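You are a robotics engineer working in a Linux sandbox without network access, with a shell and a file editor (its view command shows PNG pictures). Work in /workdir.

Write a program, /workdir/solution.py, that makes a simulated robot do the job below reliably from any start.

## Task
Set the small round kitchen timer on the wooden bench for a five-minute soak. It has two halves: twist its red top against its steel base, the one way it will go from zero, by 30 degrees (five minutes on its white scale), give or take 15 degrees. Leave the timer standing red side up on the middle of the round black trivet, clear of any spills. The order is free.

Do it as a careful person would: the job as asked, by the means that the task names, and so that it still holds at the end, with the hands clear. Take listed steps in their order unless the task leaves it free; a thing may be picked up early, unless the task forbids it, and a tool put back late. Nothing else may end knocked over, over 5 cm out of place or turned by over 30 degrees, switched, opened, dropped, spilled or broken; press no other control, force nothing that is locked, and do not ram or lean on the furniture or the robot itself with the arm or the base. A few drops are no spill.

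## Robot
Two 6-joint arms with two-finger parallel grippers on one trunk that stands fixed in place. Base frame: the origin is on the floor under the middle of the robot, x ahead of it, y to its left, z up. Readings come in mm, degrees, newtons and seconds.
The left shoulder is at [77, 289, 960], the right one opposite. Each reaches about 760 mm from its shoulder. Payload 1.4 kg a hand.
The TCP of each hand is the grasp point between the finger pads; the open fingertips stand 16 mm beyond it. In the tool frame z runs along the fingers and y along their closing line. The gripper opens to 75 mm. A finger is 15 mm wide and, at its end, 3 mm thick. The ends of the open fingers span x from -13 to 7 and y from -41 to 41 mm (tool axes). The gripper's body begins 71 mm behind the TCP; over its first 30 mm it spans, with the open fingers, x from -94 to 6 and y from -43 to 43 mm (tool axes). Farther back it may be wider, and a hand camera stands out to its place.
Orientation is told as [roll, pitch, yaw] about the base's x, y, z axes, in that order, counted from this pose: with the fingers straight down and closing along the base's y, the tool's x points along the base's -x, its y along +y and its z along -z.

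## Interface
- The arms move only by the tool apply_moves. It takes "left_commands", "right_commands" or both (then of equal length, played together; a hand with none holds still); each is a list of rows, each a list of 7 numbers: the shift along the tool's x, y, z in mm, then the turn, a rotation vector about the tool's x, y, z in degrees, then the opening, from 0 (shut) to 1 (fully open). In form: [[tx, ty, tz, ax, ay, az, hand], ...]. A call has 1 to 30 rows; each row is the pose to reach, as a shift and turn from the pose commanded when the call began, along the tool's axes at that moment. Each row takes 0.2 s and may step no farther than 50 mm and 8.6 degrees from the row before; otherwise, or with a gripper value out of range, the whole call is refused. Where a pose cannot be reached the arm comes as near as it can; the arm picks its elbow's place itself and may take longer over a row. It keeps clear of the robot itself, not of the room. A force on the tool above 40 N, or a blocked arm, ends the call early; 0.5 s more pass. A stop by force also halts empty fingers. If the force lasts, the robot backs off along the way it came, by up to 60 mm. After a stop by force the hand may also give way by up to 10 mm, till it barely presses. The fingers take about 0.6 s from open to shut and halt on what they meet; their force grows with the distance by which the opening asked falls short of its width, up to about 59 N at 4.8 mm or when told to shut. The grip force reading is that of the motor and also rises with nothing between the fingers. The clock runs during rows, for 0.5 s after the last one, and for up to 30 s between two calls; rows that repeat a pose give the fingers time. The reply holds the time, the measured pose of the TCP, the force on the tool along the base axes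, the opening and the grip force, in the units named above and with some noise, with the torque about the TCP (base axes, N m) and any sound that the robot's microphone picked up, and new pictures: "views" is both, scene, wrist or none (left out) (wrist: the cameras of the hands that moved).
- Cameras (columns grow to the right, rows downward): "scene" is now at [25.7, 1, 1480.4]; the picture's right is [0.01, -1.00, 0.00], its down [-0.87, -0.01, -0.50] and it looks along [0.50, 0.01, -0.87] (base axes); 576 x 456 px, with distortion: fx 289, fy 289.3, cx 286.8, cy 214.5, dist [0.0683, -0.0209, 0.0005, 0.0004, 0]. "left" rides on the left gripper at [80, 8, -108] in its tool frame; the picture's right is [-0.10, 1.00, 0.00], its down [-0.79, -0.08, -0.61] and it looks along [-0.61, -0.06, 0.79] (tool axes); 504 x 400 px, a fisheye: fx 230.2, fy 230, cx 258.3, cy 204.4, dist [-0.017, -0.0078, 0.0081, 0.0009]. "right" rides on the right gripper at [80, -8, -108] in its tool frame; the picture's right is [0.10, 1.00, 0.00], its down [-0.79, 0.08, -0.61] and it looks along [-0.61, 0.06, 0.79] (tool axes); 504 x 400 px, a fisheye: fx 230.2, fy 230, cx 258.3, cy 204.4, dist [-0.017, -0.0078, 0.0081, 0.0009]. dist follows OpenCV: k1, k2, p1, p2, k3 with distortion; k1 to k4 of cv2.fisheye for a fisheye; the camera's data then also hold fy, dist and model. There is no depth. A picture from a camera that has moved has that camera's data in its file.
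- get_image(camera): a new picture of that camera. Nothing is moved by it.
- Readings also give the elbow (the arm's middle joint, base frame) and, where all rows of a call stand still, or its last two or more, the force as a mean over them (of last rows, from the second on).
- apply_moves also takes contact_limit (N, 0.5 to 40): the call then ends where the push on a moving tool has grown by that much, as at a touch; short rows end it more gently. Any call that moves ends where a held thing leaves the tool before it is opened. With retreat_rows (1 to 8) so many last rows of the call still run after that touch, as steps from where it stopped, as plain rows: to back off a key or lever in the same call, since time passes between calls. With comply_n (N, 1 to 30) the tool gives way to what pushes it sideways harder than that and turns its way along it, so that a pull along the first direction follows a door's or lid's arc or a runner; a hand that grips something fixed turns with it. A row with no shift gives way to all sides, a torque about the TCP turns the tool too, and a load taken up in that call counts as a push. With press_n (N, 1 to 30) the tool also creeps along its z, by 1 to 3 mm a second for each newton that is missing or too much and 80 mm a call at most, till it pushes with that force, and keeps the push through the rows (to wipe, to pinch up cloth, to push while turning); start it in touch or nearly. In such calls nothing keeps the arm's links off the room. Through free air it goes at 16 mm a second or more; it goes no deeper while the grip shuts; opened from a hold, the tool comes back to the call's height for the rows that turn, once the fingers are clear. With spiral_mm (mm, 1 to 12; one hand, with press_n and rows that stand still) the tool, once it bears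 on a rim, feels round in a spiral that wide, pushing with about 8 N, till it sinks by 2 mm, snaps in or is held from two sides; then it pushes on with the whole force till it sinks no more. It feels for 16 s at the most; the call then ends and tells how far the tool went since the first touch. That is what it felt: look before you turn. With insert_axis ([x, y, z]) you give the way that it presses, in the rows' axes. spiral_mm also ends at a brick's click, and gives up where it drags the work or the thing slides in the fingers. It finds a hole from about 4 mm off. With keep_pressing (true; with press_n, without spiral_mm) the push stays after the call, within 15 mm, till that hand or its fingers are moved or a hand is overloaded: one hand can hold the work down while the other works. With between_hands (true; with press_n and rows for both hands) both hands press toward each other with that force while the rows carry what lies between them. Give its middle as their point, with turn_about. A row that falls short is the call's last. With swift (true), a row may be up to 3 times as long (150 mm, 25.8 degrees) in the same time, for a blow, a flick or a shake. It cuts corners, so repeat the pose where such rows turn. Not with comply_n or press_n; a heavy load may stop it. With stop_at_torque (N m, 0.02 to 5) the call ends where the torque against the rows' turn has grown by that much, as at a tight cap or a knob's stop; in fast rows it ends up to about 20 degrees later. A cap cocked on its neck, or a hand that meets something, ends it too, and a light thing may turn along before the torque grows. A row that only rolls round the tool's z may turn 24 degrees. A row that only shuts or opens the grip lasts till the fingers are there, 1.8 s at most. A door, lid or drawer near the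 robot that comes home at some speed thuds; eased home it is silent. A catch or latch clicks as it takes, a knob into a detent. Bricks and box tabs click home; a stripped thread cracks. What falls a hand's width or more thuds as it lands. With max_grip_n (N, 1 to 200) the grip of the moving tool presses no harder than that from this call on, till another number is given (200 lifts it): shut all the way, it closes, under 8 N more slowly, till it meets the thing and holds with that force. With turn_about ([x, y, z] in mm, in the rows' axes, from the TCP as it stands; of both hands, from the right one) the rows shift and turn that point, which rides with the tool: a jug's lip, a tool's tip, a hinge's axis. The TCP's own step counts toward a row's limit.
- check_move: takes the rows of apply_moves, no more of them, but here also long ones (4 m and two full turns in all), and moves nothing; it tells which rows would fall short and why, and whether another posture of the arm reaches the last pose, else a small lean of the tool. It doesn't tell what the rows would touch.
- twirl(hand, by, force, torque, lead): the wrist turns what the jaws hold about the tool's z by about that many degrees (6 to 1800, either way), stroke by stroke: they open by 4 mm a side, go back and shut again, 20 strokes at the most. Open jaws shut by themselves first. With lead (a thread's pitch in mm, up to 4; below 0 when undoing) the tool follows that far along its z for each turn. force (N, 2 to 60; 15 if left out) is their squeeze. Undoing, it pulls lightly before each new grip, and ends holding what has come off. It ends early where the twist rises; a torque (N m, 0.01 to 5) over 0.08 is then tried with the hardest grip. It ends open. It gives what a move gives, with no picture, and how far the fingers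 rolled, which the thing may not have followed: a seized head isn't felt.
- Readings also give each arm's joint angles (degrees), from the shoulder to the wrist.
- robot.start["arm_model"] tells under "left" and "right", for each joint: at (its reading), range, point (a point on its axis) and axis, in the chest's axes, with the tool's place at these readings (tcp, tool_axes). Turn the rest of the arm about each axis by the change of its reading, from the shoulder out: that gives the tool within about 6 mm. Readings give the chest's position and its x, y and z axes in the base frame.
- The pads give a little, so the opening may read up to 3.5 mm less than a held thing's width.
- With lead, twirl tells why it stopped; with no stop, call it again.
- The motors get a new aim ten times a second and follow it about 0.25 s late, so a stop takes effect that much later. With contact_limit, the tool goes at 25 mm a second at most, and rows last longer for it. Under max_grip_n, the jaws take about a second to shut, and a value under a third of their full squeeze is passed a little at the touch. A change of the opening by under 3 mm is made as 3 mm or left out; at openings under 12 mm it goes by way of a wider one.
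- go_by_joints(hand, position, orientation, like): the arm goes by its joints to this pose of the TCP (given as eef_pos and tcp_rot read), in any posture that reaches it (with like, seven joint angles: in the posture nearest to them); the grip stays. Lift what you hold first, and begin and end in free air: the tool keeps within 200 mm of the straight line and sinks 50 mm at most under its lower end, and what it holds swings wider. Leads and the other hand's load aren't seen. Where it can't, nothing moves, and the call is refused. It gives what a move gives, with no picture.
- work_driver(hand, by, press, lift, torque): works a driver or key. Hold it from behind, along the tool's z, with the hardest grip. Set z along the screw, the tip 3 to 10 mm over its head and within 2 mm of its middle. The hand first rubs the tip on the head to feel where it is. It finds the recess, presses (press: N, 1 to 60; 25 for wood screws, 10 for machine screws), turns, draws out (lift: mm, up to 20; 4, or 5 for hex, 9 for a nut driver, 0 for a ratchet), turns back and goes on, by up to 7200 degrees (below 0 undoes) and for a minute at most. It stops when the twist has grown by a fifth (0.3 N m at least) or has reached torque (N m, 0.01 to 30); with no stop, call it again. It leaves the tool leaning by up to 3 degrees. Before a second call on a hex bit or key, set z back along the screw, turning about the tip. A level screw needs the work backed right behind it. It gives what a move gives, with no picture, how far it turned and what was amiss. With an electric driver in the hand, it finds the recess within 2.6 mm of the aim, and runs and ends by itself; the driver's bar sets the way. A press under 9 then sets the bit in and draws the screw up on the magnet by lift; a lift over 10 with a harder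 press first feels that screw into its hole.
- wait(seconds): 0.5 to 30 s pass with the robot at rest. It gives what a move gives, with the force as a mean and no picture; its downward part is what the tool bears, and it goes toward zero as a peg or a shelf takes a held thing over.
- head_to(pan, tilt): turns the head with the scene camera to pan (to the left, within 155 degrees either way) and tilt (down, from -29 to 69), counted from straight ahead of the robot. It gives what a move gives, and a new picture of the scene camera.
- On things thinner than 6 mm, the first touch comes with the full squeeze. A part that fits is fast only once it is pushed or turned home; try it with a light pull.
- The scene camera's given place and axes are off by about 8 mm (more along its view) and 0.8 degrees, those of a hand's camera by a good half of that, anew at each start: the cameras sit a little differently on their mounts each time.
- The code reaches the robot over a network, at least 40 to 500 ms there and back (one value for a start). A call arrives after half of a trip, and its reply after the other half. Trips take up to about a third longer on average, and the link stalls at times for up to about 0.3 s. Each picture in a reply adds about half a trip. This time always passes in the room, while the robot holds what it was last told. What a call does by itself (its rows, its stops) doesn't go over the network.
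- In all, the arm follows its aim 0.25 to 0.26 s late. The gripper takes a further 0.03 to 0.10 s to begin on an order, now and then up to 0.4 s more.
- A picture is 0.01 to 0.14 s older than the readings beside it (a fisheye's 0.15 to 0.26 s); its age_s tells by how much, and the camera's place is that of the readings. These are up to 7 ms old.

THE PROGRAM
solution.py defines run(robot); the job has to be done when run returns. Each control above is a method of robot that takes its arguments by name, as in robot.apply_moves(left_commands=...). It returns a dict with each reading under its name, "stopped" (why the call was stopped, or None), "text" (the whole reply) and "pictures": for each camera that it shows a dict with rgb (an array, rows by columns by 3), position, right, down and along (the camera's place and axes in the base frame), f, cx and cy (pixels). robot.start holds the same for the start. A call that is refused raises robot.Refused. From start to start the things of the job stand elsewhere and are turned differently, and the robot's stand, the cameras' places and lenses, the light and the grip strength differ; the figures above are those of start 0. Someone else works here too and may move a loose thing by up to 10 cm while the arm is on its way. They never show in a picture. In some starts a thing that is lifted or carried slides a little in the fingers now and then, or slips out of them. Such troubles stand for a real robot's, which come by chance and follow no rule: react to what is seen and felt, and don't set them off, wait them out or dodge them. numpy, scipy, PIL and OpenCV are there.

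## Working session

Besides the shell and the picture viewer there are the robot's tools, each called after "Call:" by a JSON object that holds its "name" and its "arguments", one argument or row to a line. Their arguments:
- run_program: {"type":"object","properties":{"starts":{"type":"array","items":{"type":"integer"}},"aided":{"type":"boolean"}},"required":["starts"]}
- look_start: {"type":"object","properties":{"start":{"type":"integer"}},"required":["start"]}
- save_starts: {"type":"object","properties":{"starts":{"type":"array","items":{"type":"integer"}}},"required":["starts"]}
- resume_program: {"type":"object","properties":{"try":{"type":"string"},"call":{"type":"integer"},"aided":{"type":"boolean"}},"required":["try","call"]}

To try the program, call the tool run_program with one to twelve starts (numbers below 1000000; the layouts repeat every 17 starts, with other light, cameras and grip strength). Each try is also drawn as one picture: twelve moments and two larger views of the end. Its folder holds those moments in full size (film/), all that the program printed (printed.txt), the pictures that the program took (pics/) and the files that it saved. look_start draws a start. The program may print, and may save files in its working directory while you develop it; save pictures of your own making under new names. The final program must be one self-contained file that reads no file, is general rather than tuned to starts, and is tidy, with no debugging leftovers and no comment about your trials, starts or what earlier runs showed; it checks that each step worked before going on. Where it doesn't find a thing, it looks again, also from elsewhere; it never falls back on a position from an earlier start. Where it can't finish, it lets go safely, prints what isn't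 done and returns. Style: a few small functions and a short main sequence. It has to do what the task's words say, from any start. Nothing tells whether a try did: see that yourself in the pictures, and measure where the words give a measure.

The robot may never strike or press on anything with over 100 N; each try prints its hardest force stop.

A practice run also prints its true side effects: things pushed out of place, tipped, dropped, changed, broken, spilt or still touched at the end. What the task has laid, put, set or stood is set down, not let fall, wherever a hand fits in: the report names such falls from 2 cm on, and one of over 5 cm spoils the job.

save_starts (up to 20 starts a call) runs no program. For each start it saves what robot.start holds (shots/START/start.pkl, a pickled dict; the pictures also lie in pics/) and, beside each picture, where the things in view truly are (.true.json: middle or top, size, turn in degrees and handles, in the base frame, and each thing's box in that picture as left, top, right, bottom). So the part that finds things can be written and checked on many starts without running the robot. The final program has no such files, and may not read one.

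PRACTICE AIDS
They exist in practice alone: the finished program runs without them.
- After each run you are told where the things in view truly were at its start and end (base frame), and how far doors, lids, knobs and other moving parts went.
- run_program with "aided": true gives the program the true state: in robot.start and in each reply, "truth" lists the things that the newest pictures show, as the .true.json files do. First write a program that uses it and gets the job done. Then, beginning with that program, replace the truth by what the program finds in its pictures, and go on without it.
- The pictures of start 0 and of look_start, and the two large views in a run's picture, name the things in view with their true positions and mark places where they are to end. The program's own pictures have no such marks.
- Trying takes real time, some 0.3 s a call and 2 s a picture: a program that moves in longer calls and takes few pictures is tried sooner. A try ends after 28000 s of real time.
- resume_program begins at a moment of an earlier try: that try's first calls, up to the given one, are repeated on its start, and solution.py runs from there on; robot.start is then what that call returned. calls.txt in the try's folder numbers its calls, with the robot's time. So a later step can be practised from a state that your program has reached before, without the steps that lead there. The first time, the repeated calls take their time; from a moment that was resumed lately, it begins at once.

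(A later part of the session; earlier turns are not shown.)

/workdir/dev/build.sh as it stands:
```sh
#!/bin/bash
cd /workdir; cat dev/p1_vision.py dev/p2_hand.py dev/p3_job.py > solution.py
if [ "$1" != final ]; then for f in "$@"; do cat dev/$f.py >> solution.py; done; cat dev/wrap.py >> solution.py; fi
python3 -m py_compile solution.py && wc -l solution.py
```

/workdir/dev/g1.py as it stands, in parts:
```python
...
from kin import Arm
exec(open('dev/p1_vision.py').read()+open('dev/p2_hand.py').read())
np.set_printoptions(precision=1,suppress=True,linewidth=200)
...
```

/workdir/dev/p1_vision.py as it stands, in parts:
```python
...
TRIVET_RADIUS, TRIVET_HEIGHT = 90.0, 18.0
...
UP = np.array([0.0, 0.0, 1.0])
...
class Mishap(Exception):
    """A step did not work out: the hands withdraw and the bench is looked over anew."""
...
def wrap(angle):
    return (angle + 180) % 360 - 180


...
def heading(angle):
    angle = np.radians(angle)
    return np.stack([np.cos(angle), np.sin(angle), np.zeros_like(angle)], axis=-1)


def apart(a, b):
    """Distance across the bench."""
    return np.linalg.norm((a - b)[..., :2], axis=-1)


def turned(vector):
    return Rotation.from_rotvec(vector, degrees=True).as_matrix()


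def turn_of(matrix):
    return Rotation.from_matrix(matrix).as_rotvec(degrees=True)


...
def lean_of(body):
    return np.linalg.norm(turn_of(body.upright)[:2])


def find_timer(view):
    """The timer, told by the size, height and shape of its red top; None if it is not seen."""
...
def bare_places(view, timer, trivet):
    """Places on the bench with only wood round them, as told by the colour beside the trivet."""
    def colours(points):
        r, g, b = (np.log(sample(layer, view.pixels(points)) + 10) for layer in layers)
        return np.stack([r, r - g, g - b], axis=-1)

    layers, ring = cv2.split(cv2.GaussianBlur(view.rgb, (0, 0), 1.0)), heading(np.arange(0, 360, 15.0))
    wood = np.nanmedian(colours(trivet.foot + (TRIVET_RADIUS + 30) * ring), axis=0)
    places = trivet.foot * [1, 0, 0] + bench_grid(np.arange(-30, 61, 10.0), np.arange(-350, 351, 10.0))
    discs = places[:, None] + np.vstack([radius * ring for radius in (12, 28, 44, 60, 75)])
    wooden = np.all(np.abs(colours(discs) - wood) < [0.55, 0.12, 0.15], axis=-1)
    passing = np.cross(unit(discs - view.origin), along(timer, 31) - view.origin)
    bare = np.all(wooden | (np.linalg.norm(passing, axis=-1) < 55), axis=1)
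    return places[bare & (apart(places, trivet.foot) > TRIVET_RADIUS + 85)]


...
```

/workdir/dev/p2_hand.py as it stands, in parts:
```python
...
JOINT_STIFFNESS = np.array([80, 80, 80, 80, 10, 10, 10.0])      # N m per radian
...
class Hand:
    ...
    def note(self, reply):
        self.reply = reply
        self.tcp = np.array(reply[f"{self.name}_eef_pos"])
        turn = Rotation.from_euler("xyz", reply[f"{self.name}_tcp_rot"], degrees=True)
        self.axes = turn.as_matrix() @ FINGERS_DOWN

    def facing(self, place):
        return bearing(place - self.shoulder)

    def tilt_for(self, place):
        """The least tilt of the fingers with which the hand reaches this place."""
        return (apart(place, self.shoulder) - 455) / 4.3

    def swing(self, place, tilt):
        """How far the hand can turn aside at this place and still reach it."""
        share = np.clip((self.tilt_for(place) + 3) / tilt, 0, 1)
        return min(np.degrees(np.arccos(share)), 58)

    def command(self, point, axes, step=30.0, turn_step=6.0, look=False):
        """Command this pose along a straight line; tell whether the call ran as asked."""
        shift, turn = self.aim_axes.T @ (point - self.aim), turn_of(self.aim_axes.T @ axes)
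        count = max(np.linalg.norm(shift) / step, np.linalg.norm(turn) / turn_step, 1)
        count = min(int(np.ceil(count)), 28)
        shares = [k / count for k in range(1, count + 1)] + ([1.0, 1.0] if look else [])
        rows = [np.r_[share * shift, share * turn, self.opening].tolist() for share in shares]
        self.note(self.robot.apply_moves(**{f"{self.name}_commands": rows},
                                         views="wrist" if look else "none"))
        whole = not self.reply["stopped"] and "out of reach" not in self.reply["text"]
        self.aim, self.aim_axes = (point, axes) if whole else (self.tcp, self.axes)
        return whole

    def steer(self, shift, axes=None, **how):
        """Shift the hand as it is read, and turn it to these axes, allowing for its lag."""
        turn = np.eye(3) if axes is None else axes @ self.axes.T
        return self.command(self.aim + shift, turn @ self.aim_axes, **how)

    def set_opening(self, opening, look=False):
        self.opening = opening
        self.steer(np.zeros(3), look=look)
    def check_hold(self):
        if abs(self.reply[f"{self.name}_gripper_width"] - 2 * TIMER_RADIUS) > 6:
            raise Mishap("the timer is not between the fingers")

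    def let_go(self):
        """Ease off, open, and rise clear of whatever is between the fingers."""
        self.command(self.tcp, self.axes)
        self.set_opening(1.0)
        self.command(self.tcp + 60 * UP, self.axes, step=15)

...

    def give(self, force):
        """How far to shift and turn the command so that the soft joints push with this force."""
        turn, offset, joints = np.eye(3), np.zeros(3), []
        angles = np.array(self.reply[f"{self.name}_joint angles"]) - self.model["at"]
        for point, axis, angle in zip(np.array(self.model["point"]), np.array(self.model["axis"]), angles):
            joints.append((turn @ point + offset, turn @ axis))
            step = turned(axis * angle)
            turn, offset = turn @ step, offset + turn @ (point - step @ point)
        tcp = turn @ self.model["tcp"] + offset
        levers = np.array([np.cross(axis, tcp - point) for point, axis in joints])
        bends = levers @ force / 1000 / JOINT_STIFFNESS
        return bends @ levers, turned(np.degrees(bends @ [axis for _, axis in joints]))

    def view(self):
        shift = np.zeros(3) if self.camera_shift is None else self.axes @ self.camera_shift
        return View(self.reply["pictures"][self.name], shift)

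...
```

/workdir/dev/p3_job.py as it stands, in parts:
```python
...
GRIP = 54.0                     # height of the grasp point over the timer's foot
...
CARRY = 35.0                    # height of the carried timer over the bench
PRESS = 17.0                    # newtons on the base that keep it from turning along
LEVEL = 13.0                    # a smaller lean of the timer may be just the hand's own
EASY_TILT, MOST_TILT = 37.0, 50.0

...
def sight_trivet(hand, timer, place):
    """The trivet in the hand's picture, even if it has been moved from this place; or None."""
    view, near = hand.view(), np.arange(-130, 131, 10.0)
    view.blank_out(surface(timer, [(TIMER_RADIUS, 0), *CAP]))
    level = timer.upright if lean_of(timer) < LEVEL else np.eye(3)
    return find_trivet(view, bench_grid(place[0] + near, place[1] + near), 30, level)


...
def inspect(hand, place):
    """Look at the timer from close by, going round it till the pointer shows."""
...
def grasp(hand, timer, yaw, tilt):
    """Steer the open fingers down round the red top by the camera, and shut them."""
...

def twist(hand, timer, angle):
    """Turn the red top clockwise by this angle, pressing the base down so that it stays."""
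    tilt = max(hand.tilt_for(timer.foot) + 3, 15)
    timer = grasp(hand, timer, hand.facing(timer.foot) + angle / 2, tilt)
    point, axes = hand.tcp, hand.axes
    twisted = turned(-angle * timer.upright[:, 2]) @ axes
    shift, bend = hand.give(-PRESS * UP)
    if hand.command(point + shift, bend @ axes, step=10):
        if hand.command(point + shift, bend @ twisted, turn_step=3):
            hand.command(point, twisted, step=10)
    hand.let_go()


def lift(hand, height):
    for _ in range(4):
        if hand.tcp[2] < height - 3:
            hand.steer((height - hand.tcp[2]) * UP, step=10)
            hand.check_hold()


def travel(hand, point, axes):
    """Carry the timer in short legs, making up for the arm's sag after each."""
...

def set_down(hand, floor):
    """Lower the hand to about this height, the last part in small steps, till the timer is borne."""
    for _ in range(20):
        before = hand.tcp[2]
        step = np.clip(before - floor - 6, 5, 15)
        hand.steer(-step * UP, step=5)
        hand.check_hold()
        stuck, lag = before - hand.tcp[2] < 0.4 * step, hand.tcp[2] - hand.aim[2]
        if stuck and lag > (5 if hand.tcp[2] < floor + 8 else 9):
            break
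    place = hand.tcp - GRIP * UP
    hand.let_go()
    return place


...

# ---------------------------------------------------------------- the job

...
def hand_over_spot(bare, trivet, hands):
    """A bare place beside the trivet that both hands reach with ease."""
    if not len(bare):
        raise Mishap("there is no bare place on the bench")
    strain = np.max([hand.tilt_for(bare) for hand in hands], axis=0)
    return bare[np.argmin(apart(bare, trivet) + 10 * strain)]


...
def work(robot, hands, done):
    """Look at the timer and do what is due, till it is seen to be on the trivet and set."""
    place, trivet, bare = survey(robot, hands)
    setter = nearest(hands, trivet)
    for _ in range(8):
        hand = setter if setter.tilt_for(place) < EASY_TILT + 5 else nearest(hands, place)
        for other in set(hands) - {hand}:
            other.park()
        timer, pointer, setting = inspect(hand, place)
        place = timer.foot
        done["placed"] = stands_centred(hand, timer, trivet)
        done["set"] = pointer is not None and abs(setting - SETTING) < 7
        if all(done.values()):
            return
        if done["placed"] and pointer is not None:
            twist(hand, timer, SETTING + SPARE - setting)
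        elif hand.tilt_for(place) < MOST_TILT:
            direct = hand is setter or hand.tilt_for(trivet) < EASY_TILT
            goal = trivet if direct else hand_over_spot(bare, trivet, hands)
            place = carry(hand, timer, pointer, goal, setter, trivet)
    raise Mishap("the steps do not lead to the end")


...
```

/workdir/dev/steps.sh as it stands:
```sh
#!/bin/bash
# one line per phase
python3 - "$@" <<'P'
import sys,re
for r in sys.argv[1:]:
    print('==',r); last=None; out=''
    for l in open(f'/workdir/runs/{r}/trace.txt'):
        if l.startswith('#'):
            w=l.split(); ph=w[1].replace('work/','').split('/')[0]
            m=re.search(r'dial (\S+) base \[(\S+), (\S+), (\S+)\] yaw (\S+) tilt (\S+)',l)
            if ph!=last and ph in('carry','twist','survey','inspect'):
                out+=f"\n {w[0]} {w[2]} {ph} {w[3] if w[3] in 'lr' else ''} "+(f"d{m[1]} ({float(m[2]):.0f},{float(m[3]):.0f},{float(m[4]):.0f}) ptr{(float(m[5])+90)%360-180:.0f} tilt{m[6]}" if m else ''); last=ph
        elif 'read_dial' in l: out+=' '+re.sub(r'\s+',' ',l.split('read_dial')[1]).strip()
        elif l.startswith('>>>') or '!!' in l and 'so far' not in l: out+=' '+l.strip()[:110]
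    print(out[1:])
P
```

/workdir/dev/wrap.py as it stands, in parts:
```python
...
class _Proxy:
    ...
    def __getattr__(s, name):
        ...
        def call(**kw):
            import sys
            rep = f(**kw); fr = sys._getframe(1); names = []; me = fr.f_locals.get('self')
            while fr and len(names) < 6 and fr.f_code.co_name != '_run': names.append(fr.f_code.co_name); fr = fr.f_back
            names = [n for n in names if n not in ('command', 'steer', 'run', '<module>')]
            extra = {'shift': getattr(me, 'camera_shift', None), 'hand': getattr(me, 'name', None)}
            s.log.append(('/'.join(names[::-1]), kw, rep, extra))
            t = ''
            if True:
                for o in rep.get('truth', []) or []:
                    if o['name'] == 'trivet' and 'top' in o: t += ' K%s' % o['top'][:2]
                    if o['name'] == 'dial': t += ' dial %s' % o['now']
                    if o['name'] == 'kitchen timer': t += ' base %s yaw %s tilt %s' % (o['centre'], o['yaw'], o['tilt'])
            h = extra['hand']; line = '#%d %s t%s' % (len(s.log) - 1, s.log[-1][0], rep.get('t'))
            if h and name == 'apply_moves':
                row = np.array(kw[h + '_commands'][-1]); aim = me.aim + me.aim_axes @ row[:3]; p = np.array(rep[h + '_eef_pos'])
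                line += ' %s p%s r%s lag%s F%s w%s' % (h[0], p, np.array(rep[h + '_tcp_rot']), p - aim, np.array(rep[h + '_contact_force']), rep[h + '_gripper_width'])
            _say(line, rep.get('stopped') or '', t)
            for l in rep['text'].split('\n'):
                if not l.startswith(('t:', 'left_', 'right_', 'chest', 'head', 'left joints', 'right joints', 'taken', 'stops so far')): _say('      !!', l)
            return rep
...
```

```bash
cd /workdir; python3 - <<'E'
s=open('dev/p2_hand.py').read()
a=s.index("    def swing("); b=s.index("    def steer(")
s=s[:a]+'''    def swing(self, place, tilt):
        """How far the hand can turn aside at this place and still reach it."""
        share = np.clip((self.tilt_for(place) + 3) / tilt, 0, 1)
        return min(np.degrees(np.arccos(share)), 58)

    def follow(self, poses, look=False):
        """Command these poses one after another; tell whether the call ran as asked."""
        back = self.aim_axes.T
        rows = [[*back @ (point - self.aim), *turn_of(back @ axes), self.opening]
                for point, axes in poses + poses[-1:] * 2 * look]
        self.note(self.robot.apply_moves(**{f"{self.name}_commands": np.array(rows).tolist()},
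                                         views="wrist" if look else "none"))
        whole = not self.reply["stopped"] and "out of reach" not in self.reply["text"]
        self.aim, self.aim_axes = poses[-1] if whole else (self.tcp, self.axes)
        return whole

    def command(self, point, axes, step=30.0, turn_step=6.0, look=False):
        """Command this pose along a straight line."""
        shift, turn = point - self.aim, turn_of(axes @ self.aim_axes.T)
        count = max(np.linalg.norm(shift) / step, np.linalg.norm(turn) / turn_step, 1)
        shares = np.linspace(0, 1, min(int(np.ceil(count)), 28) + 1)[1:]
        poses = [(self.aim + s * shift, turned(s * turn) @ self.aim_axes) for s in shares]
        return self.follow(poses, look)

'''+s[b:]
a=s.index("    def give("); b=s.index("    def view(")
s=s[:a]+'''    def linkage(self, bends=0.0):
        """The tool's place and turn, and how each joint moves it, with the joints bent further."""
        angles = np.array(self.reply[f"{self.name}_joint angles"]) - self.model["at"] + bends
        points, axes = np.array(self.model["point"]), np.array(self.model["axis"])
        turn, offset = np.eye(3), np.zeros(3)
        for k, angle in enumerate(angles):
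            points[k], axes[k] = turn @ points[k] + offset, turn @ axes[k]
            step = turned(axes[k] * angle)
            turn, offset = step @ turn, points[k] + step @ (offset - points[k])
        tcp = turn @ self.model["tcp"] + offset
        return tcp, turn, np.cross(axes, tcp - points)

    def give(self, force):
        """How far to shift and turn the command so that the soft joints push with this force."""
        tcp, turn, levers = self.linkage()
        bent_tcp, bent_turn, _ = self.linkage(np.degrees(levers @ force / 1000 / JOINT_STIFFNESS))
        return bent_tcp - tcp, bent_turn @ turn.T

'''+s[b:]
open('dev/p2_hand.py','w').write(s)

s=open('dev/p3_job.py').read()
s=s.replace("EASY_TILT, MOST_TILT = 37.0, 50.0","MOST_TILT = 54.0                # with more, the hand's camera comes too near the bench\nDOUBT = 50.0                    # how far a thing may be from where the head camera saw it")
a=s.index("def twist("); b=s.index("def lift(")
s=s[:a]+'''def twist(hand, timer, angle):
    """Turn the red top clockwise by this angle, pressing the base down so that it stays."""
    tilt = np.clip(hand.tilt_for(timer.foot) + 5, 15, MOST_TILT)
    timer = grasp(hand, timer, hand.facing(timer.foot) + angle / 2, tilt)
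    point, axes = hand.tcp, hand.axes
    twisted = turned(-angle * timer.upright[:, 2]) @ axes
    ramp = [hand.give(-force * UP) for force in np.linspace(0, PRESS, 11)]
    pressing = [(point + shift, bend @ axes) for shift, bend in ramp]
    easing = [(point + shift, bend @ twisted) for shift, bend in ramp[::-1]]
    if hand.follow(pressing) and hand.command(*easing[0], turn_step=3):
        hand.follow(easing)
    hand.let_go()


'''+s[b:]
a=s.index("def set_down("); b=s.index("# ---------------------------------------------------------------- the job")
s=s[:a]+'''def set_down(hand, target):
    """Lower the hand to about this point, at last in small steps, till the timer is borne."""
    for _ in range(20):
        before = hand.tcp[2]
        step = np.clip(before - target[2] - 6, 5, 15)
        hand.steer([*(target - hand.tcp)[:2].clip(-step / 2, step / 2), -step], step=5)
        hand.check_hold()
        stuck, lag = before - hand.tcp[2] < 0.4 * step, hand.tcp[2] - hand.aim[2]
        if stuck and lag > (5 if hand.tcp[2] < target[2] + 8 else 9):
            break
    place = hand.tcp - GRIP * UP
    hand.let_go()
    return place


def centre_over(hand, place):
    """Bring the held timer over the trivet's middle; the point to lower the hand to, or None."""
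    for _ in range(5):
        timer = find_timer(hand.view())
        trivet = timer and sight_trivet(hand, timer, place)
        if not trivet:
            return None
        place, miss = trivet.foot, trivet.upright.T @ (timer.foot - trivet.foot)
        target = hand.tcp - miss + TRIVET_HEIGHT * UP
        if apart(miss, 0) < 8:
            return target
        travel(hand, target + (CARRY - TRIVET_HEIGHT) * UP, hand.axes)
    return None


def carry(hand, timer, pointer, goal, reader, trivet):
    """Stand the timer at the goal, turned so that the reader's camera will see the pointer."""
    place, farthest = timer.foot, goal + DOUBT * heading(hand.facing(goal)) * (goal is trivet)
    tilt = np.clip(max(hand.tilt_for(place), hand.tilt_for(farthest)) + 7, 27, MOST_TILT)
    sweep = hand.facing(goal) - hand.facing(place)
    turn = 180 if pointer is None else wrap(reader.facing(goal) + 180 - pointer - sweep)
    half = turn / 2 * (lean_of(timer) < LEVEL)
    first, last = (np.clip(half, -hand.swing(p, tilt), hand.swing(p, tilt)) for p in (place, farthest))
    timer = grasp(hand, timer, hand.facing(place) - first, tilt)
    home, home_axes = hand.tcp, hand.axes
    floor = home[2] - TRIVET_HEIGHT * (apart(place, trivet) < TRIVET_RADIUS)
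    lift(hand, floor + CARRY)
    righting = turned(-0.6 * turn_of(timer.upright) * (lean_of(timer) > LEVEL))
    turning = turned((first + sweep + last) * UP)
    travel(hand, np.r_[goal[:2], floor + CARRY], turning @ righting @ home_axes)
    target = centre_over(hand, goal) if goal is trivet else np.r_[goal[:2], floor]
    if target is None:
        travel(hand, np.r_[home[:2], floor + CARRY], home_axes)
        set_down(hand, home)
        raise Mishap("the trivet is not where it was seen")
    return set_down(hand, target)


'''+s[b:]
s=s.replace('''        hand = setter if setter.tilt_for(place) < EASY_TILT + 5 else nearest(hands, place)
''','''        hand = setter if setter.tilt_for(place) < 42 else nearest(hands, place)
''').replace('''        elif hand.tilt_for(place) < MOST_TILT:
            direct = hand is setter or hand.tilt_for(trivet) < EASY_TILT
            goal = trivet if direct else hand_over_spot(bare, trivet, hands)
            place = carry(hand, timer, pointer, goal, setter, trivet)
''','''        elif hand.tilt_for(place) < MOST_TILT:
            direct = hand is setter or hand.tilt_for(trivet) < 36
            goal = trivet if direct else hand_over_spot(bare, trivet, hands)
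            place = carry(hand, timer, pointer, goal, setter, trivet)
''')
open('dev/p3_job.py','w').write(s)
s=open('dev/p1_vision.py').read()
s=s.replace("np.arange(-30, 61, 10.0)","np.arange(-20, 61, 10.0)")
open('dev/p1_vision.py','w').write(s)
E
sed -i "s/('command', 'steer', 'run'/('command', 'follow', 'steer', 'run'/" dev/wrap.py
cat > dev/left.py <<'E'


# ======== development: the left hand does everything, one attempt only
def nearest(hands, place): return hands[0]
_twist, _n = twist, [0]
def twist(*a):
    _twist(*a); _n[0] += 1
    if _n[0] >= 2: inspect(a[0], a[1].foot); raise SystemExit
E
python3 dev/g1.py | grep -A2 tilt_for | grep -v '^--' | head -9; dev/build.sh left
```

```text
012_start15 tilt_for 27 q [32.5 58.1 58.  35.  98.5 15.7] 
  bends [ 0.   6.7  4.   7.7 -1.1 -0. ] got [-0.   6.7  4.   7.7 -1.1 -0. ] 
  F [ -0.1   0.  -17. ] M [-0.1 -0.1 -0. ] shift [-65.9  38.3 -85. ] exact [-65.9  38.3 -85. ]
012_start6 tilt_for 32 q [39.  60.6 56.2 29.4 99.8 15.1] 
  bends [ 0.   7.   4.2  9.6 -1.4 -0. ] got [-0.   7.   4.2  9.6 -1.4 -0. ] 
  F [ -0.1   0.1 -17. ] M [-0.2 -0.2 -0. ] shift [-70.   51.6 -96.2] exact [-70.   51.6 -96.2]
012_start2 tilt_for 34 q [46.1 59.7 57.3 26.4 99.7 14.9] 
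  bends [ 0.   7.1  4.3 10.6 -1.3 -0.1] got [-0.   7.1  4.3 10.6 -1.3 -0.1] 
  F [ -0.1   0.1 -17. ] M [-0.2 -0.2 -0. ] shift [ -65.8   63.  -101.8] exact [ -65.8   63.  -101.8]
702 solution.py
```

```bash
cd /workdir; cat > dev/left.py <<'E'


# ======== development: the left hand does everything, two twists at most
def nearest(hands, place): return hands[0]
class _Stop(Exception): pass
_twist, _n, _run0 = twist, [0], run
def twist(*a):
    _twist(*a); _n[0] += 1
    if _n[0] >= 2: inspect(a[0], a[1].foot); raise _Stop
def run(robot):
    try: _run0(robot)
    except _Stop: pass
E
dev/build.sh left
```

```text
706 solution.py
```

Call:
{"name": "run_program", "arguments": {
  "starts": [6,14,20,2,5,16],
  "aided": true
}}

```text
start 6: the program crashed; ended at 44 s after 21 calls; force stops 0; side effects: timer/top is still touched; picture: runs/013_start6/film.png
truly, at the start (base frame, mm): dial middle [469.0, 175.0, 788.0], turned to 0.0 degrees (shut 0.0, open 355.0); kitchen timer middle [469.0, 175.0, 757.0], turned -49.0 degrees; trivet top [527.0, -54.0, 758.0], turned 178.0 degrees; trivet middle [527.0, -54.0, 749.0], turned 178.0 degrees
truly, at the end (base frame, mm): dial middle [542.0, 218.0, 820.0], turned to 0.0 degrees (shut 0.0, open 355.0); kitchen timer middle [540.0, 218.0, 790.0], turned -55.0 degrees; trivet top [527.0, -54.0, 758.0], turned 178.0 degrees; measuring jug middle [780.0, 210.0, 812.0], turned -90.0 degrees; trivet middle [527.0, -54.0, 749.0], turned 178.0 degrees; airlock middle [755.0, 34.0, 758.0], turned 90.0 degrees; enamel bowl middle [780.0, 430.0, 773.0], turned 0.0 degrees; hydrometer middle [825.0, -18.0, 747.0], turned 90.0 degrees; measuring cylinder middle [885.0, 110.0, 865.0], turned -90.0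 degrees; ladle middle [840.0, -120.0, 784.0], turned -178.0 degrees
truly, parts that move: dial turns from 0 (shut) to 355 (open) degrees: 0 at the start, 0 to 0 on the way, 0 at the end; kitchen scale tare button slides from 0 (shut) to 2 (open) mm: -0 at the start, -0 to -0 on the way, -0 at the end
Trouble: the timer has been moved
Traceback (most recent call last):
  File "solution.py", line 705, in run
    try: _run(p)
         ~~~~^^^
  File "solution.py", line 702, in _run
    def _run(p): _inner(p)
                 ~~~~~~^^^
  File "solution.py", line 657, in run
    try: _run0(robot)
         ~~~~~^^^^^^^
  File "solution.py", line 635, in run
    work(robot, hands, done)
    ~~~~^^^^^^^^^^^^^^^^^^^^
  File "solution.py", line 626, in work
    place = carry(hand, timer, pointer, goal, setter, trivet)
  File "solution.py", line 545, in carry
    travel(hand, np.r_[goal[:2], floor + CARRY], turning @ righting @ home_axes)
    ~~~~~~^^^^^^^^^^^^^^^^^^^^^^^^^^^^^^^^^^^^^^^^^^^^^^^^^^^^^^^^^^^^^^^^^^^^^^
  File "solution.py", line 496, in travel
    hand.steer(start + share * (point - start) - hand.tcp, turned(share * turn) @ start_axes,
    ~~~~~~~~~~^^^^^^^^^^^^^^^^^^^^^^^^^^^^^^^^^^^^^^^^^^^^^^^^^^^^^^^^^^^^^^^^^^^^^^^^^^^^^^^
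  File "solution.py", line 331, in steer
    return self.command(self.aim + shift, turn @ self.aim_axes, **how)
           ~~~~~~~~~~~~^^^^^^^^^^^^^^^^^^^^^^^^^^^^^^^^^^^^^^^^^^^^^^^
  File "solution.py", line 326, in command
    return self.follow(poses, look)
           ~~~~~~~~~~~^^^^^^^^^^^^^
  File "solution.py", line 313, in follow
    for point, axes in poses + poses[-1:] * 2 * look]
                               ~~~~~~~~~~~~~~~^~~~~~
TypeError: can't multiply sequence by non-int of type 'numpy.bool'

start 14: the program crashed; ended at 28 s after 14 calls; force stops 0; side effects: timer/top is still touched; picture: runs/013_start14/film.png
truly, at the start (base frame, mm): dial middle [589.0, 265.0, 788.0], turned to 0.0 degrees (shut 0.0, open 355.0); kitchen timer middle [589.0, 265.0, 757.0], turned 105.0 degrees; trivet top [543.0, -51.0, 758.0], turned 22.0 degrees; trivet middle [543.0, -51.0, 749.0], turned 22.0 degrees
truly, at the end (base frame, mm): dial middle [574.0, 262.0, 821.0], turned to 0.5 degrees (shut 0.0, open 355.0); kitchen timer middle [572.0, 262.0, 790.0], turned 105.0 degrees; trivet top [543.0, -51.0, 758.0], turned 22.0 degrees; measuring jug middle [780.0, 260.0, 812.0], turned -90.0 degrees; airlock middle [755.0, 84.0, 758.0], turned 90.0 degrees; enamel bowl middle [780.0, 480.0, 773.0], turned 0.0 degrees; hydrometer middle [825.0, 32.0, 747.0], turned 90.0 degrees; trivet middle [543.0, -51.0, 749.0], turned 22.0 degrees; measuring cylinder middle [885.0, 160.0, 865.0], turned -90.0 degrees; ladle middle [840.0, -70.0, 784.0], turned -178.0 degrees
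truly, parts that move: dial turns from 0 (shut) to 355 (open) degrees: 0 at the start, 0 to 0.5 on the way, 0.5 at the end; kitchen scale tare button slides from 0 (shut) to 2 (open) mm: -0 at the start, -0 to -0 on the way, -0 at the end
Traceback (most recent call last):
  File "solution.py", line 705, in run
    try: _run(p)
         ~~~~^^^
  File "solution.py", line 702, in _run
    def _run(p): _inner(p)
                 ~~~~~~^^^
  File "solution.py", line 657, in run
    try: _run0(robot)
         ~~~~~^^^^^^^
  File "solution.py", line 635, in run
    work(robot, hands, done)
    ~~~~^^^^^^^^^^^^^^^^^^^^
  File "solution.py", line 626, in work
    place = carry(hand, timer, pointer, goal, setter, trivet)
  File "solution.py", line 545, in carry
    travel(hand, np.r_[goal[:2], floor + CARRY], turning @ righting @ home_axes)
    ~~~~~~^^^^^^^^^^^^^^^^^^^^^^^^^^^^^^^^^^^^^^^^^^^^^^^^^^^^^^^^^^^^^^^^^^^^^^
  File "solution.py", line 496, in travel
    hand.steer(start + share * (point - start) - hand.tcp, turned(share * turn) @ start_axes,
    ~~~~~~~~~~^^^^^^^^^^^^^^^^^^^^^^^^^^^^^^^^^^^^^^^^^^^^^^^^^^^^^^^^^^^^^^^^^^^^^^^^^^^^^^^
  File "solution.py", line 331, in steer
    return self.command(self.aim + shift, turn @ self.aim_axes, **how)
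           ~~~~~~~~~~~~^^^^^^^^^^^^^^^^^^^^^^^^^^^^^^^^^^^^^^^^^^^^^^^
  File "solution.py", line 326, in command
    return self.follow(poses, look)
           ~~~~~~~~~~~^^^^^^^^^^^^^
  File "solution.py", line 313, in follow
    for point, axes in poses + poses[-1:] * 2 * look]
                               ~~~~~~~~~~~~~~~^~~~~~
TypeError: can't multiply sequence by non-int of type 'numpy.bool'

start 20: the program crashed; ended at 28 s after 14 calls; force stops 0; side effects: timer/top is still touched; picture: runs/013_start20/film.png
truly, at the start (base frame, mm): dial middle [610.0, 210.0, 788.0], turned to 0.0 degrees (shut 0.0, open 355.0); kitchen timer middle [610.0, 210.0, 757.0], turned 65.0 degrees; trivet top [535.0, -89.0, 758.0], turned 126.0 degrees; trivet middle [535.0, -89.0, 749.0], turned 126.0 degrees; measuring jug middle [780.0, 210.0, 812.0], turned -90.0 degrees
truly, at the end (base frame, mm): dial middle [599.0, 211.0, 822.0], turned to 0.0 degrees (shut 0.0, open 355.0); kitchen timer middle [597.0, 211.0, 792.0], turned 65.0 degrees; trivet top [535.0, -89.0, 758.0], turned 126.0 degrees; measuring jug middle [780.0, 210.0, 812.0], turned -90.0 degrees; airlock middle [755.0, 34.0, 758.0], turned 90.0 degrees; enamel bowl middle [780.0, 430.0, 773.0], turned 0.0 degrees; hydrometer middle [825.0, -18.0, 747.0], turned 90.0 degrees; measuring cylinder middle [885.0, 110.0, 865.0], turned -90.0 degrees; trivet middle [535.0, -89.0, 749.0], turned 126.0 degrees; ladle middle [840.0, -120.0, 784.0], turned -178.0 degrees
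truly, parts that move: dial turns from 0 (shut) to 355 (open) degrees: 0 at the start, 0 to 0.1 on the way, 0 at the end; kitchen scale tare button slides from 0 (shut) to 2 (open) mm: -0 at the start, -0 to -0 on the way, -0 at the end
Traceback (most recent call last):
  File "solution.py", line 705, in run
    try: _run(p)
         ~~~~^^^
  File "solution.py", line 702, in _run
    def _run(p): _inner(p)
                 ~~~~~~^^^
  File "solution.py", line 657, in run
    try: _run0(robot)
         ~~~~~^^^^^^^
  File "solution.py", line 635, in run
    work(robot, hands, done)
    ~~~~^^^^^^^^^^^^^^^^^^^^
  File "solution.py", line 626, in work
    place = carry(hand, timer, pointer, goal, setter, trivet)
  File "solution.py", line 545, in carry
    travel(hand, np.r_[goal[:2], floor + CARRY], turning @ righting @ home_axes)
    ~~~~~~^^^^^^^^^^^^^^^^^^^^^^^^^^^^^^^^^^^^^^^^^^^^^^^^^^^^^^^^^^^^^^^^^^^^^^
  File "solution.py", line 496, in travel
    hand.steer(start + share * (point - start) - hand.tcp, turned(share * turn) @ start_axes,
    ~~~~~~~~~~^^^^^^^^^^^^^^^^^^^^^^^^^^^^^^^^^^^^^^^^^^^^^^^^^^^^^^^^^^^^^^^^^^^^^^^^^^^^^^^
  File "solution.py", line 331, in steer
    return self.command(self.aim + shift, turn @ self.aim_axes, **how)
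           ~~~~~~~~~~~~^^^^^^^^^^^^^^^^^^^^^^^^^^^^^^^^^^^^^^^^^^^^^^^
  File "solution.py", line 326, in command
    return self.follow(poses, look)
           ~~~~~~~~~~~^^^^^^^^^^^^^
  File "solution.py", line 313, in follow
    for point, axes in poses + poses[-1:] * 2 * look]
                               ~~~~~~~~~~~~~~~^~~~~~
TypeError: can't multiply sequence by non-int of type 'numpy.bool'

start 2: the program crashed; ended at 25 s after 13 calls; force stops 0; side effects: timer/top is still touched; picture: runs/013_start2/film.png
truly, at the start (base frame, mm): dial middle [523.0, 65.0, 788.0], turned to 0.0 degrees (shut 0.0, open 355.0); kitchen timer middle [523.0, 65.0, 757.0], turned -103.0 degrees; trivet top [485.0, -115.0, 758.0], turned -148.0 degrees; trivet middle [485.0, -115.0, 749.0], turned -148.0 degrees
truly, at the end (base frame, mm): dial middle [509.0, 71.0, 821.0], turned to 2.2 degrees (shut 0.0, open 355.0); kitchen timer middle [507.0, 72.0, 791.0], turned -101.0 degrees; trivet top [485.0, -115.0, 758.0], turned -148.0 degrees; trivet middle [485.0, -115.0, 749.0], turned -148.0 degrees; measuring jug middle [730.0, 160.0, 812.0], turned -90.0 degrees; airlock middle [705.0, -16.0, 758.0], turned 90.0 degrees; hydrometer middle [775.0, -68.0, 747.0], turned 90.0 degrees; ladle middle [790.0, -170.0, 784.0], turned -178.0 degrees; measuring cylinder middle [835.0, 60.0, 865.0], turned -90.0 degrees; enamel bowl middle [730.0, 380.0, 773.0], turned 0.0 degrees
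truly, parts that move: dial turns from 0 (shut) to 355 (open) degrees: 0 at the start, 0 to 2.3 on the way, 2.2 at the end
Traceback (most recent call last):
  File "solution.py", line 705, in run
    try: _run(p)
         ~~~~^^^
  File "solution.py", line 702, in _run
    def _run(p): _inner(p)
                 ~~~~~~^^^
  File "solution.py", line 657, in run
    try: _run0(robot)
         ~~~~~^^^^^^^
  File "solution.py", line 635, in run
    work(robot, hands, done)
    ~~~~^^^^^^^^^^^^^^^^^^^^
  File "solution.py", line 626, in work
    place = carry(hand, timer, pointer, goal, setter, trivet)
  File "solution.py", line 545, in carry
    travel(hand, np.r_[goal[:2], floor + CARRY], turning @ righting @ home_axes)
    ~~~~~~^^^^^^^^^^^^^^^^^^^^^^^^^^^^^^^^^^^^^^^^^^^^^^^^^^^^^^^^^^^^^^^^^^^^^^
  File "solution.py", line 496, in travel
    hand.steer(start + share * (point - start) - hand.tcp, turned(share * turn) @ start_axes,
    ~~~~~~~~~~^^^^^^^^^^^^^^^^^^^^^^^^^^^^^^^^^^^^^^^^^^^^^^^^^^^^^^^^^^^^^^^^^^^^^^^^^^^^^^^
  File "solution.py", line 331, in steer
    return self.command(self.aim + shift, turn @ self.aim_axes, **how)
           ~~~~~~~~~~~~^^^^^^^^^^^^^^^^^^^^^^^^^^^^^^^^^^^^^^^^^^^^^^^
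  File "solution.py", line 326, in command
    return self.follow(poses, look)
           ~~~~~~~~~~~^^^^^^^^^^^^^
  File "solution.py", line 313, in follow
    for point, axes in poses + poses[-1:] * 2 * look]
                               ~~~~~~~~~~~~~~~^~~~~~
TypeError: can't multiply sequence by non-int of type 'numpy.bool'

start 5: the program crashed; ended at 37 s after 15 calls; force stops 0; side effects: timer/top is still touched; picture: runs/013_start5/film.png
truly, at the start (base frame, mm): dial middle [558.0, 174.0, 788.0], turned to 0.0 degrees (shut 0.0, open 355.0); kitchen timer middle [558.0, 174.0, 757.0], turned -170.0 degrees; trivet top [494.0, -147.0, 758.0], turned 130.0 degrees; trivet middle [494.0, -147.0, 749.0], turned 130.0 degrees
truly, at the end (base frame, mm): dial middle [543.0, 176.0, 818.0], turned to 0.0 degrees (shut 0.0, open 355.0); kitchen timer middle [541.0, 176.0, 788.0], turned -170.0 degrees; trivet top [494.0, -147.0, 758.0], turned 130.0 degrees; measuring jug middle [780.0, 210.0, 812.0], turned -90.0 degrees; airlock middle [755.0, 34.0, 758.0], turned 90.0 degrees; hydrometer middle [825.0, -18.0, 747.0], turned 90.0 degrees; trivet middle [494.0, -147.0, 749.0], turned 130.0 degrees; measuring cylinder middle [885.0, 110.0, 865.0], turned -90.0 degrees; enamel bowl middle [780.0, 430.0, 773.0], turned 0.0 degrees; ladle middle [840.0, -120.0, 784.0], turned -178.0 degrees
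truly, parts that move: dial turns from 0 (shut) to 355 (open) degrees: 0 at the start, 0 to 0.3 on the way, 0 at the end
Traceback (most recent call last):
  File "solution.py", line 705, in run
    try: _run(p)
         ~~~~^^^
  File "solution.py", line 702, in _run
    def _run(p): _inner(p)
                 ~~~~~~^^^
  File "solution.py", line 657, in run
    try: _run0(robot)
         ~~~~~^^^^^^^
  File "solution.py", line 635, in run
    work(robot, hands, done)
    ~~~~^^^^^^^^^^^^^^^^^^^^
  File "solution.py", line 626, in work
    place = carry(hand, timer, pointer, goal, setter, trivet)
  File "solution.py", line 545, in carry
    travel(hand, np.r_[goal[:2], floor + CARRY], turning @ righting @ home_axes)
    ~~~~~~^^^^^^^^^^^^^^^^^^^^^^^^^^^^^^^^^^^^^^^^^^^^^^^^^^^^^^^^^^^^^^^^^^^^^^
  File "solution.py", line 496, in travel
    hand.steer(start + share * (point - start) - hand.tcp, turned(share * turn) @ start_axes,
    ~~~~~~~~~~^^^^^^^^^^^^^^^^^^^^^^^^^^^^^^^^^^^^^^^^^^^^^^^^^^^^^^^^^^^^^^^^^^^^^^^^^^^^^^^
  File "solution.py", line 331, in steer
    return self.command(self.aim + shift, turn @ self.aim_axes, **how)
           ~~~~~~~~~~~~^^^^^^^^^^^^^^^^^^^^^^^^^^^^^^^^^^^^^^^^^^^^^^^
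  File "solution.py", line 326, in command
    return self.follow(poses, look)
           ~~~~~~~~~~~^^^^^^^^^^^^^
  File "solution.py", line 313, in follow
    for point, axes in poses + poses[-1:] * 2 * look]
                               ~~~~~~~~~~~~~~~^~~~~~
TypeError: can't multiply sequence by non-int of type 'numpy.bool'

start 16: the program crashed; ended at 33 s after 15 calls; force stops 0; side effects: timer/top is still touched; picture: runs/013_start16/film.png
truly, at the start (base frame, mm): dial middle [486.0, 108.0, 788.0], turned to 0.0 degrees (shut 0.0, open 355.0); kitchen timer middle [486.0, 108.0, 757.0], turned 129.0 degrees; trivet top [517.0, -138.0, 758.0], turned -160.0 degrees; trivet middle [517.0, -138.0, 749.0], turned -160.0 degrees
truly, at the end (base frame, mm): dial middle [476.0, 111.0, 821.0], turned to 0.9 degrees (shut 0.0, open 355.0); kitchen timer middle [475.0, 111.0, 791.0], turned 130.0 degrees; trivet top [517.0, -138.0, 758.0], turned -160.0 degrees; trivet middle [517.0, -138.0, 749.0], turned -160.0 degrees; airlock middle [755.0, 34.0, 758.0], turned 90.0 degrees; measuring jug middle [780.0, 210.0, 812.0], turned -90.0 degrees; hydrometer middle [825.0, -18.0, 747.0], turned 90.0 degrees; ladle middle [840.0, -120.0, 784.0], turned -178.0 degrees; measuring cylinder middle [885.0, 110.0, 865.0], turned -90.0 degrees; enamel bowl middle [780.0, 430.0, 773.0], turned 0.0 degrees
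truly, parts that move: dial turns from 0 (shut) to 355 (open) degrees: 0 at the start, 0 to 0.9 on the way, 0.9 at the end
Traceback (most recent call last):
  File "solution.py", line 705, in run
    try: _run(p)
         ~~~~^^^
  File "solution.py", line 702, in _run
    def _run(p): _inner(p)
                 ~~~~~~^^^
  File "solution.py", line 657, in run
    try: _run0(robot)
         ~~~~~^^^^^^^
  File "solution.py", line 635, in run
    work(robot, hands, done)
    ~~~~^^^^^^^^^^^^^^^^^^^^
  File "solution.py", line 626, in work
    place = carry(hand, timer, pointer, goal, setter, trivet)
  File "solution.py", line 545, in carry
    travel(hand, np.r_[goal[:2], floor + CARRY], turning @ righting @ home_axes)
    ~~~~~~^^^^^^^^^^^^^^^^^^^^^^^^^^^^^^^^^^^^^^^^^^^^^^^^^^^^^^^^^^^^^^^^^^^^^^
  File "solution.py", line 496, in travel
    hand.steer(start + share * (point - start) - hand.tcp, turned(share * turn) @ start_axes,
    ~~~~~~~~~~^^^^^^^^^^^^^^^^^^^^^^^^^^^^^^^^^^^^^^^^^^^^^^^^^^^^^^^^^^^^^^^^^^^^^^^^^^^^^^^
  File "solution.py", line 331, in steer
    return self.command(self.aim + shift, turn @ self.aim_axes, **how)
           ~~~~~~~~~~~~^^^^^^^^^^^^^^^^^^^^^^^^^^^^^^^^^^^^^^^^^^^^^^^
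  File "solution.py", line 326, in command
    return self.follow(poses, look)
           ~~~~~~~~~~~^^^^^^^^^^^^^
  File "solution.py", line 313, in follow
    for point, axes in poses + poses[-1:] * 2 * look]
                               ~~~~~~~~~~~~~~~^~~~~~
TypeError: can't multiply sequence by non-int of type 'numpy.bool'
```

```bash
cd /workdir; dev/steps.sh $(ls runs | grep ^013) | cut -c1-220 | head -90
```

```text
== 013_start14
 #1 t1.4 survey l d0.0 (589,265,757) ptr15 tilt0
 #4 t9.3 inspect l d0.0 (589,265,757) ptr15 tilt0 None None None
 #8 t20.0 carry l d0.0 (589,265,757) ptr15 tilt0
== 013_start16
 #1 t2.0 survey l d0.0 (486,108,757) ptr39 tilt0
 #4 t10.4 inspect l d0.0 (486,108,757) ptr39 tilt0 None None [37.8 -1.6]
 #8 t22.6 carry l d0.0 (486,108,757) ptr39 tilt0
== 013_start2
 #1 t2.9 survey l d0.0 (523,65,757) ptr167 tilt0
 #4 t10.9 inspect l d0.0 (523,65,757) ptr167 tilt0 [166.4 1.3]
 #6 t14.5 carry l d0.0 (523,65,757) ptr167 tilt0
== 013_start20
 #1 t2.2 survey l d0.0 (610,210,757) ptr-25 tilt0
 #4 t10.0 inspect l d0.0 (610,210,757) ptr-25 tilt0 None None None
 #8 t19.2 carry l d0.0 (610,210,757) ptr-25 tilt0
== 013_start5
 #1 t2.0 survey l d0.0 (558,174,757) ptr100 tilt0
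 #4 t11.1 inspect l d0.0 (558,174,757) ptr100 tilt0 None None [100.9 0.3]
 #8 t24.3 carry l d0.0 (558,174,757) ptr100 tilt0
== 013_start6
 #1 t2.5 survey l d0.0 (469,175,757) ptr-139 tilt0
 #4 t10.6 inspect l d0.0 (469,175,757) ptr-139 tilt0 None [-138.4 0.5]
 #7 t18.2 carry l d0.0 (557,214,757) ptr-145 tilt0 >>> Trouble: the timer has been moved
 #8 t19.3 survey l d0.0 (557,214,757) ptr-145 tilt0
 #13 t29.8 inspect l d0.0 (557,214,757) ptr-145 tilt0 [217.7 1.9]
 #15 t34.1 carry l d0.0 (557,214,757) ptr-145 tilt0
```

```bash
cd /workdir; python3 - <<'E'
s=open('dev/p2_hand.py').read()
s=s.replace('''        back = self.aim_axes.T
        rows = [[*back @ (point - self.aim), *turn_of(back @ axes), self.opening]
                for point, axes in poses + poses[-1:] * 2 * look]
''','''        back, settling = self.aim_axes.T, poses[-1:] * 2 if look else []
        rows = [[*back @ (point - self.aim), *turn_of(back @ axes), self.opening]
                for point, axes in poses + settling]
''')
open('dev/p2_hand.py','w').write(s)
E
dev/build.sh left
```

```text
706 solution.py
```

Call:
{"name": "run_program", "arguments": {
  "starts": [14],
  "aided": true
}}

```text
start 14: the program crashed; ended at 71 s after 42 calls; force stops 0; side effects: none; picture: runs/014_start14/film.png
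truly, at the start (base frame, mm): dial middle [589.0, 265.0, 788.0], turned to 0.0 degrees (shut 0.0, open 355.0); kitchen timer middle [589.0, 265.0, 757.0], turned 105.0 degrees; trivet top [543.0, -51.0, 758.0], turned 22.0 degrees; trivet middle [543.0, -51.0, 749.0], turned 22.0 degrees
truly, at the end (base frame, mm): dial middle [543.0, -57.0, 806.0], turned to 0.6 degrees (shut 0.0, open 355.0); kitchen timer middle [543.0, -57.0, 775.0], turned 146.0 degrees; trivet top [543.0, -51.0, 758.0], turned 22.0 degrees; trivet middle [543.0, -51.0, 749.0], turned 22.0 degrees; ladle middle [840.0, -70.0, 784.0], turned -178.0 degrees; hydrometer middle [825.0, 32.0, 747.0], turned 90.0 degrees; airlock middle [755.0, 84.0, 758.0], turned 90.0 degrees; measuring jug middle [780.0, 260.0, 812.0], turned -90.0 degrees; measuring cylinder middle [885.0, 160.0, 865.0], turned -90.0 degrees; sponge middle [730.0, -430.0, 756.0]
truly, parts that move: dial turns from 0 (shut) to 355 (open) degrees: 0 at the start, 0 to 0.7 on the way, 0.6 at the end; kitchen scale tare button slides from 0 (shut) to 2 (open) mm: -0 at the start, -0 to -0 on the way, -0 at the end
Traceback (most recent call last):
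  File "solution.py", line 705, in run
    try: _run(p)
         ~~~~^^^
  File "solution.py", line 702, in _run
    def _run(p): _inner(p)
                 ~~~~~~^^^
  File "solution.py", line 657, in run
    try: _run0(robot)
         ~~~~~^^^^^^^
  File "solution.py", line 635, in run
    work(robot, hands, done)
    ~~~~^^^^^^^^^^^^^^^^^^^^
  File "solution.py", line 622, in work
    twist(hand, timer, SETTING + SPARE - setting)
    ~~~~~^^^^^^^^^^^^^^^^^^^^^^^^^^^^^^^^^^^^^^^^
  File "solution.py", line 654, in twist
    _twist(*a); _n[0] += 1
                ^^^^^^^^^^
TypeError: can only concatenate str (not "int") to str
```

```bash
cd /workdir; dev/steps.sh $(ls runs | grep ^014) | cut -c1-220 | head -40; cat > dev/f.sh <<'E'
#!/bin/bash
awk -v a=$2 -v b=$3 '/^#/{n=substr($1,2)+0} n>=a&&n<=b' /workdir/runs/$1/trace.txt | grep '^#' | sed -E 's/work\///; s/ +/ /g; s/\[ /[/g; s/ K\[.*//; s/\.0([],])/\1/g' | cut -c1-${4:-200}; echo
E
chmod +x dev/f.sh; dev/f.sh 014_start14 18 42
```

```text
== 014_start14
 #1 t1.4 survey l d0.0 (589,265,757) ptr15 tilt0
 #4 t9.4 inspect l d0.0 (589,265,757) ptr15 tilt0 None None None
 #8 t20.8 carry l d0.0 (546,335,757) ptr14 tilt0
 #31 t51.7 inspect l d0.5 (541,-54,775) ptr55 tilt0 None None [56.3 1.6]
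 #34 t59.2 twist l d0.5 (541,-54,775) ptr55 tilt0 !! stopped in row 11 (left hand): the arm was blocked; the commanded pose is now the measured one
#18 carry/travel t35.5 l p[546.3 77.2 832. ] r[-4.6 -53.7 -22.9] lag[-9.1 5.2 -10.2] F[-1. 1.4 -0.6] w60.7 dial 0.3 base [548, 71, 805] yaw 132.0 tilt 4
#19 carry/travel t37.1 l p[549.4 12. 829.1] r[-5.1 -54.2 -15.9] lag[-8.3 5.4 -10.5] F[-6.6 3. -0.4] w60.7 dial 0.3 base [551, 4, 802] yaw 138.0 tilt 5
#20 carry/travel t39.0 l p[553.4 -52.7 829.6] r[-3.7 -54.5 -10.1] lag[-6.8 5.3 -10.4] F[-4.8 4.3 -0.8] w60.7 dial 0.3 base [554, -60, 803] yaw 145.0 tilt 5
#21 carry/centre_over/travel t40.5 l p[539.5 -40.8 805.4] r[-2.5 -53.3 -11. ] lag[-7.8 6.6 -21.9] F[4.2 -2.9 -2.6] w60.7 dial 0.5 base [540, -48, 777] yaw 145.0 tilt 3
#22 carry/set_down t41.6 l p[538.2 -43.3 805.3] r[-2.8 -53.6 -10.8] lag[-7.4 6.6 -17. ] F[2.2 -1.4 -2.2] w60.7 dial 0.5 base [540, -50, 778] yaw 145.0 tilt 4
#23 carry/set_down t42.6 l p[538.1 -46. 806.5] r[-3.2 -54.1 -10.5] lag[-7. 5.7 -10.8] F[0.2 0. -0.3] w60.7 dial 0.5 base [540, -53, 779] yaw 145.0 tilt 4
#24 carry/set_down t43.5 l p[539.6 -47.2 806.5] r[-3.8 -54.6 -10. ] lag[-5.2 3.7 -5.8] F[1.3 -0.9 0.7] w60.7 dial 0.5 base [541, -55, 780] yaw 145.0 tilt 5
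#25 carry/set_down t44.5 l p[539.6 -45.9 804.4] r[-4.1 -55.1 -9.6] lag[-3.3 3. -2.9] F[1.2 -1.7 1.9] w60.7 dial 0.5 base [541, -55, 778] yaw 145.0 tilt 6
#26 carry/set_down t45.5 l p[540.2 -46.9 804.2] r[-4.8 -55.9 -9. ] lag[-0.8 1.2 1.9] F[1.1 -0.4 1.3] w60.7 dial 0.5 base [542, -55, 778] yaw 145.0 tilt 6
#27 carry/set_down t46.4 l p[540.7 -47.1 804.3] r[-5.5 -56.9 -8.2] lag[2.1 -0.7 7. ] F[0.7 -0.4 2.3] w60.7 dial 0.5 base [543, -56, 779] yaw 145.0 tilt 8
#28 carry/set_down/let_go t47.2 l p[541.2 -46.9 804.9] r[-5.5 -56.9 -8.2] lag[0.5 0.2 0.6] F[-1.7 0.3 -0.3] w60.7 dial 0.5 base [544, -56, 779] yaw 145.0 tilt 8
#29 set_down/let_go/set_opening t48.1 l p[541.4 -46.7 804.8] r[-5.5 -56.9 -8.2] lag[0.7 0.4 0.5] F[-0.7 1.2 0.4] w74.5 dial 0.5 base [541, -54, 775] yaw 145.0 tilt 0
#30 carry/set_down/let_go t49.7 l p[539.1 -44.3 852.1] r[-4.4 -55.9 -9.1] lag[-2.3 2.4 -12.7] F[-0.1 0. -4. ] w74.5 dial 0.5 base [541, -54, 775] yaw 145.0 tilt 0
#31 inspect/hover t51.7 l p[539.3 -47.4 853.8] r[0.2 -39.6 -35.8] lag[-1.4 -0.3 4.5] F[-6. 4.1 0.1] w74.5 dial 0.5 base [541, -54, 775] yaw 145.0 tilt 0
#32 inspect/hover t53.7 l p[540.4 -44.5 854.1] r[-3. -38.7 -8. ] lag[1.2 0.7 5.1] F[-3.6 4. -0.3] w74.5 dial 0.5 base [541, -54, 775] yaw 145.0 tilt 0
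#33 inspect/hover t56.6 l p[538.2 -48.2 852.8] r[-4.1 -38.5 -60. ] lag[-0.3 -0.4 3.8] F[-6.5 2.9 -0.1] w74.5 dial 0.5 base [541, -54, 775] yaw 145.0 tilt 0
#34 twist/twist/grasp/hover t59.2 l p[537. -41.7 848.5] r[-3.8 -35.3 -17.8] lag[-0.9 2.6 -3.9] F[-2.7 3.4 -1.3] w74.5 dial 0.5 base [541, -54, 775] yaw 145.0 tilt 0
#35 twist/twist/grasp t60.5 l p[540.7 -47.6 849.7] r[-3.5 -36.4 -18.1] lag[-0.4 1.9 5.6] F[-5.2 6. -0.4] w74.5 dial 0.5 base [541, -54, 775] yaw 145.0 tilt 0
#36 twist/twist/grasp t62.1 l p[541.5 -49.7 820.8] r[-3.5 -36.7 -18.1] lag[2.3 -0.5 9.4] F[0.5 0.1 1. ] w74.5 dial 0.5 base [541, -54, 775] yaw 145.0 tilt 0
#37 twist/twist/grasp t63.5 l p[539.6 -47.8 805. ] r[-3.7 -36.7 -17.7] lag[2.2 -1.2 9.4] F[0.2 -1.1 1.3] w74.5 dial 0.5 base [541, -54, 775] yaw 145.0 tilt 0
#38 twist/grasp/set_opening t65.0 l p[540.1 -47.4 804.9] r[-3.6 -36.8 -17.8] lag[2.7 -0.8 9.3] F[0.9 -0.5 3. ] w60.7 dial 0.7 base [541, -56, 775] yaw 145.0 tilt 0
#39 twist/twist t68.3 l p[542.1 -47.3 805.1] r[-3.5 -37.2 -17.6] lag[77.4 -53.7 98.1] F[-0.1 -0.4 1.9] w60.7 stopped in row 11 (left hand): the arm was blocked; the commanded pose is now the measured 
#40 twist/twist/let_go t69.0 l p[542.1 -47.3 805.3] r[-3.6 -37.2 -17.6] lag[0. 0. 0.2] F[0. -0.6 0.9] w60.7 dial 0.6 base [543, -57, 775] yaw 146.0 tilt 0
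#41 twist/let_go/set_opening t70.0 l p[541.4 -47. 804.5] r[-3.5 -37.1 -17.7] lag[-0.7 0.3 -0.6] F[2.1 -1.3 -0.4] w74.7 dial 0.6 base [543, -57, 775] yaw 146.0 tilt 0
#42 twist/twist/let_go t71.4 l p[535.6 -42.8 848.1] r[-2.5 -34.8 -18.3] lag[-5.8 4.2 -16.4] F[-0.9 0.5 -2.1] w74.7 dial 0.6 base [543, -57, 775] yaw 146.0 tilt 0
```

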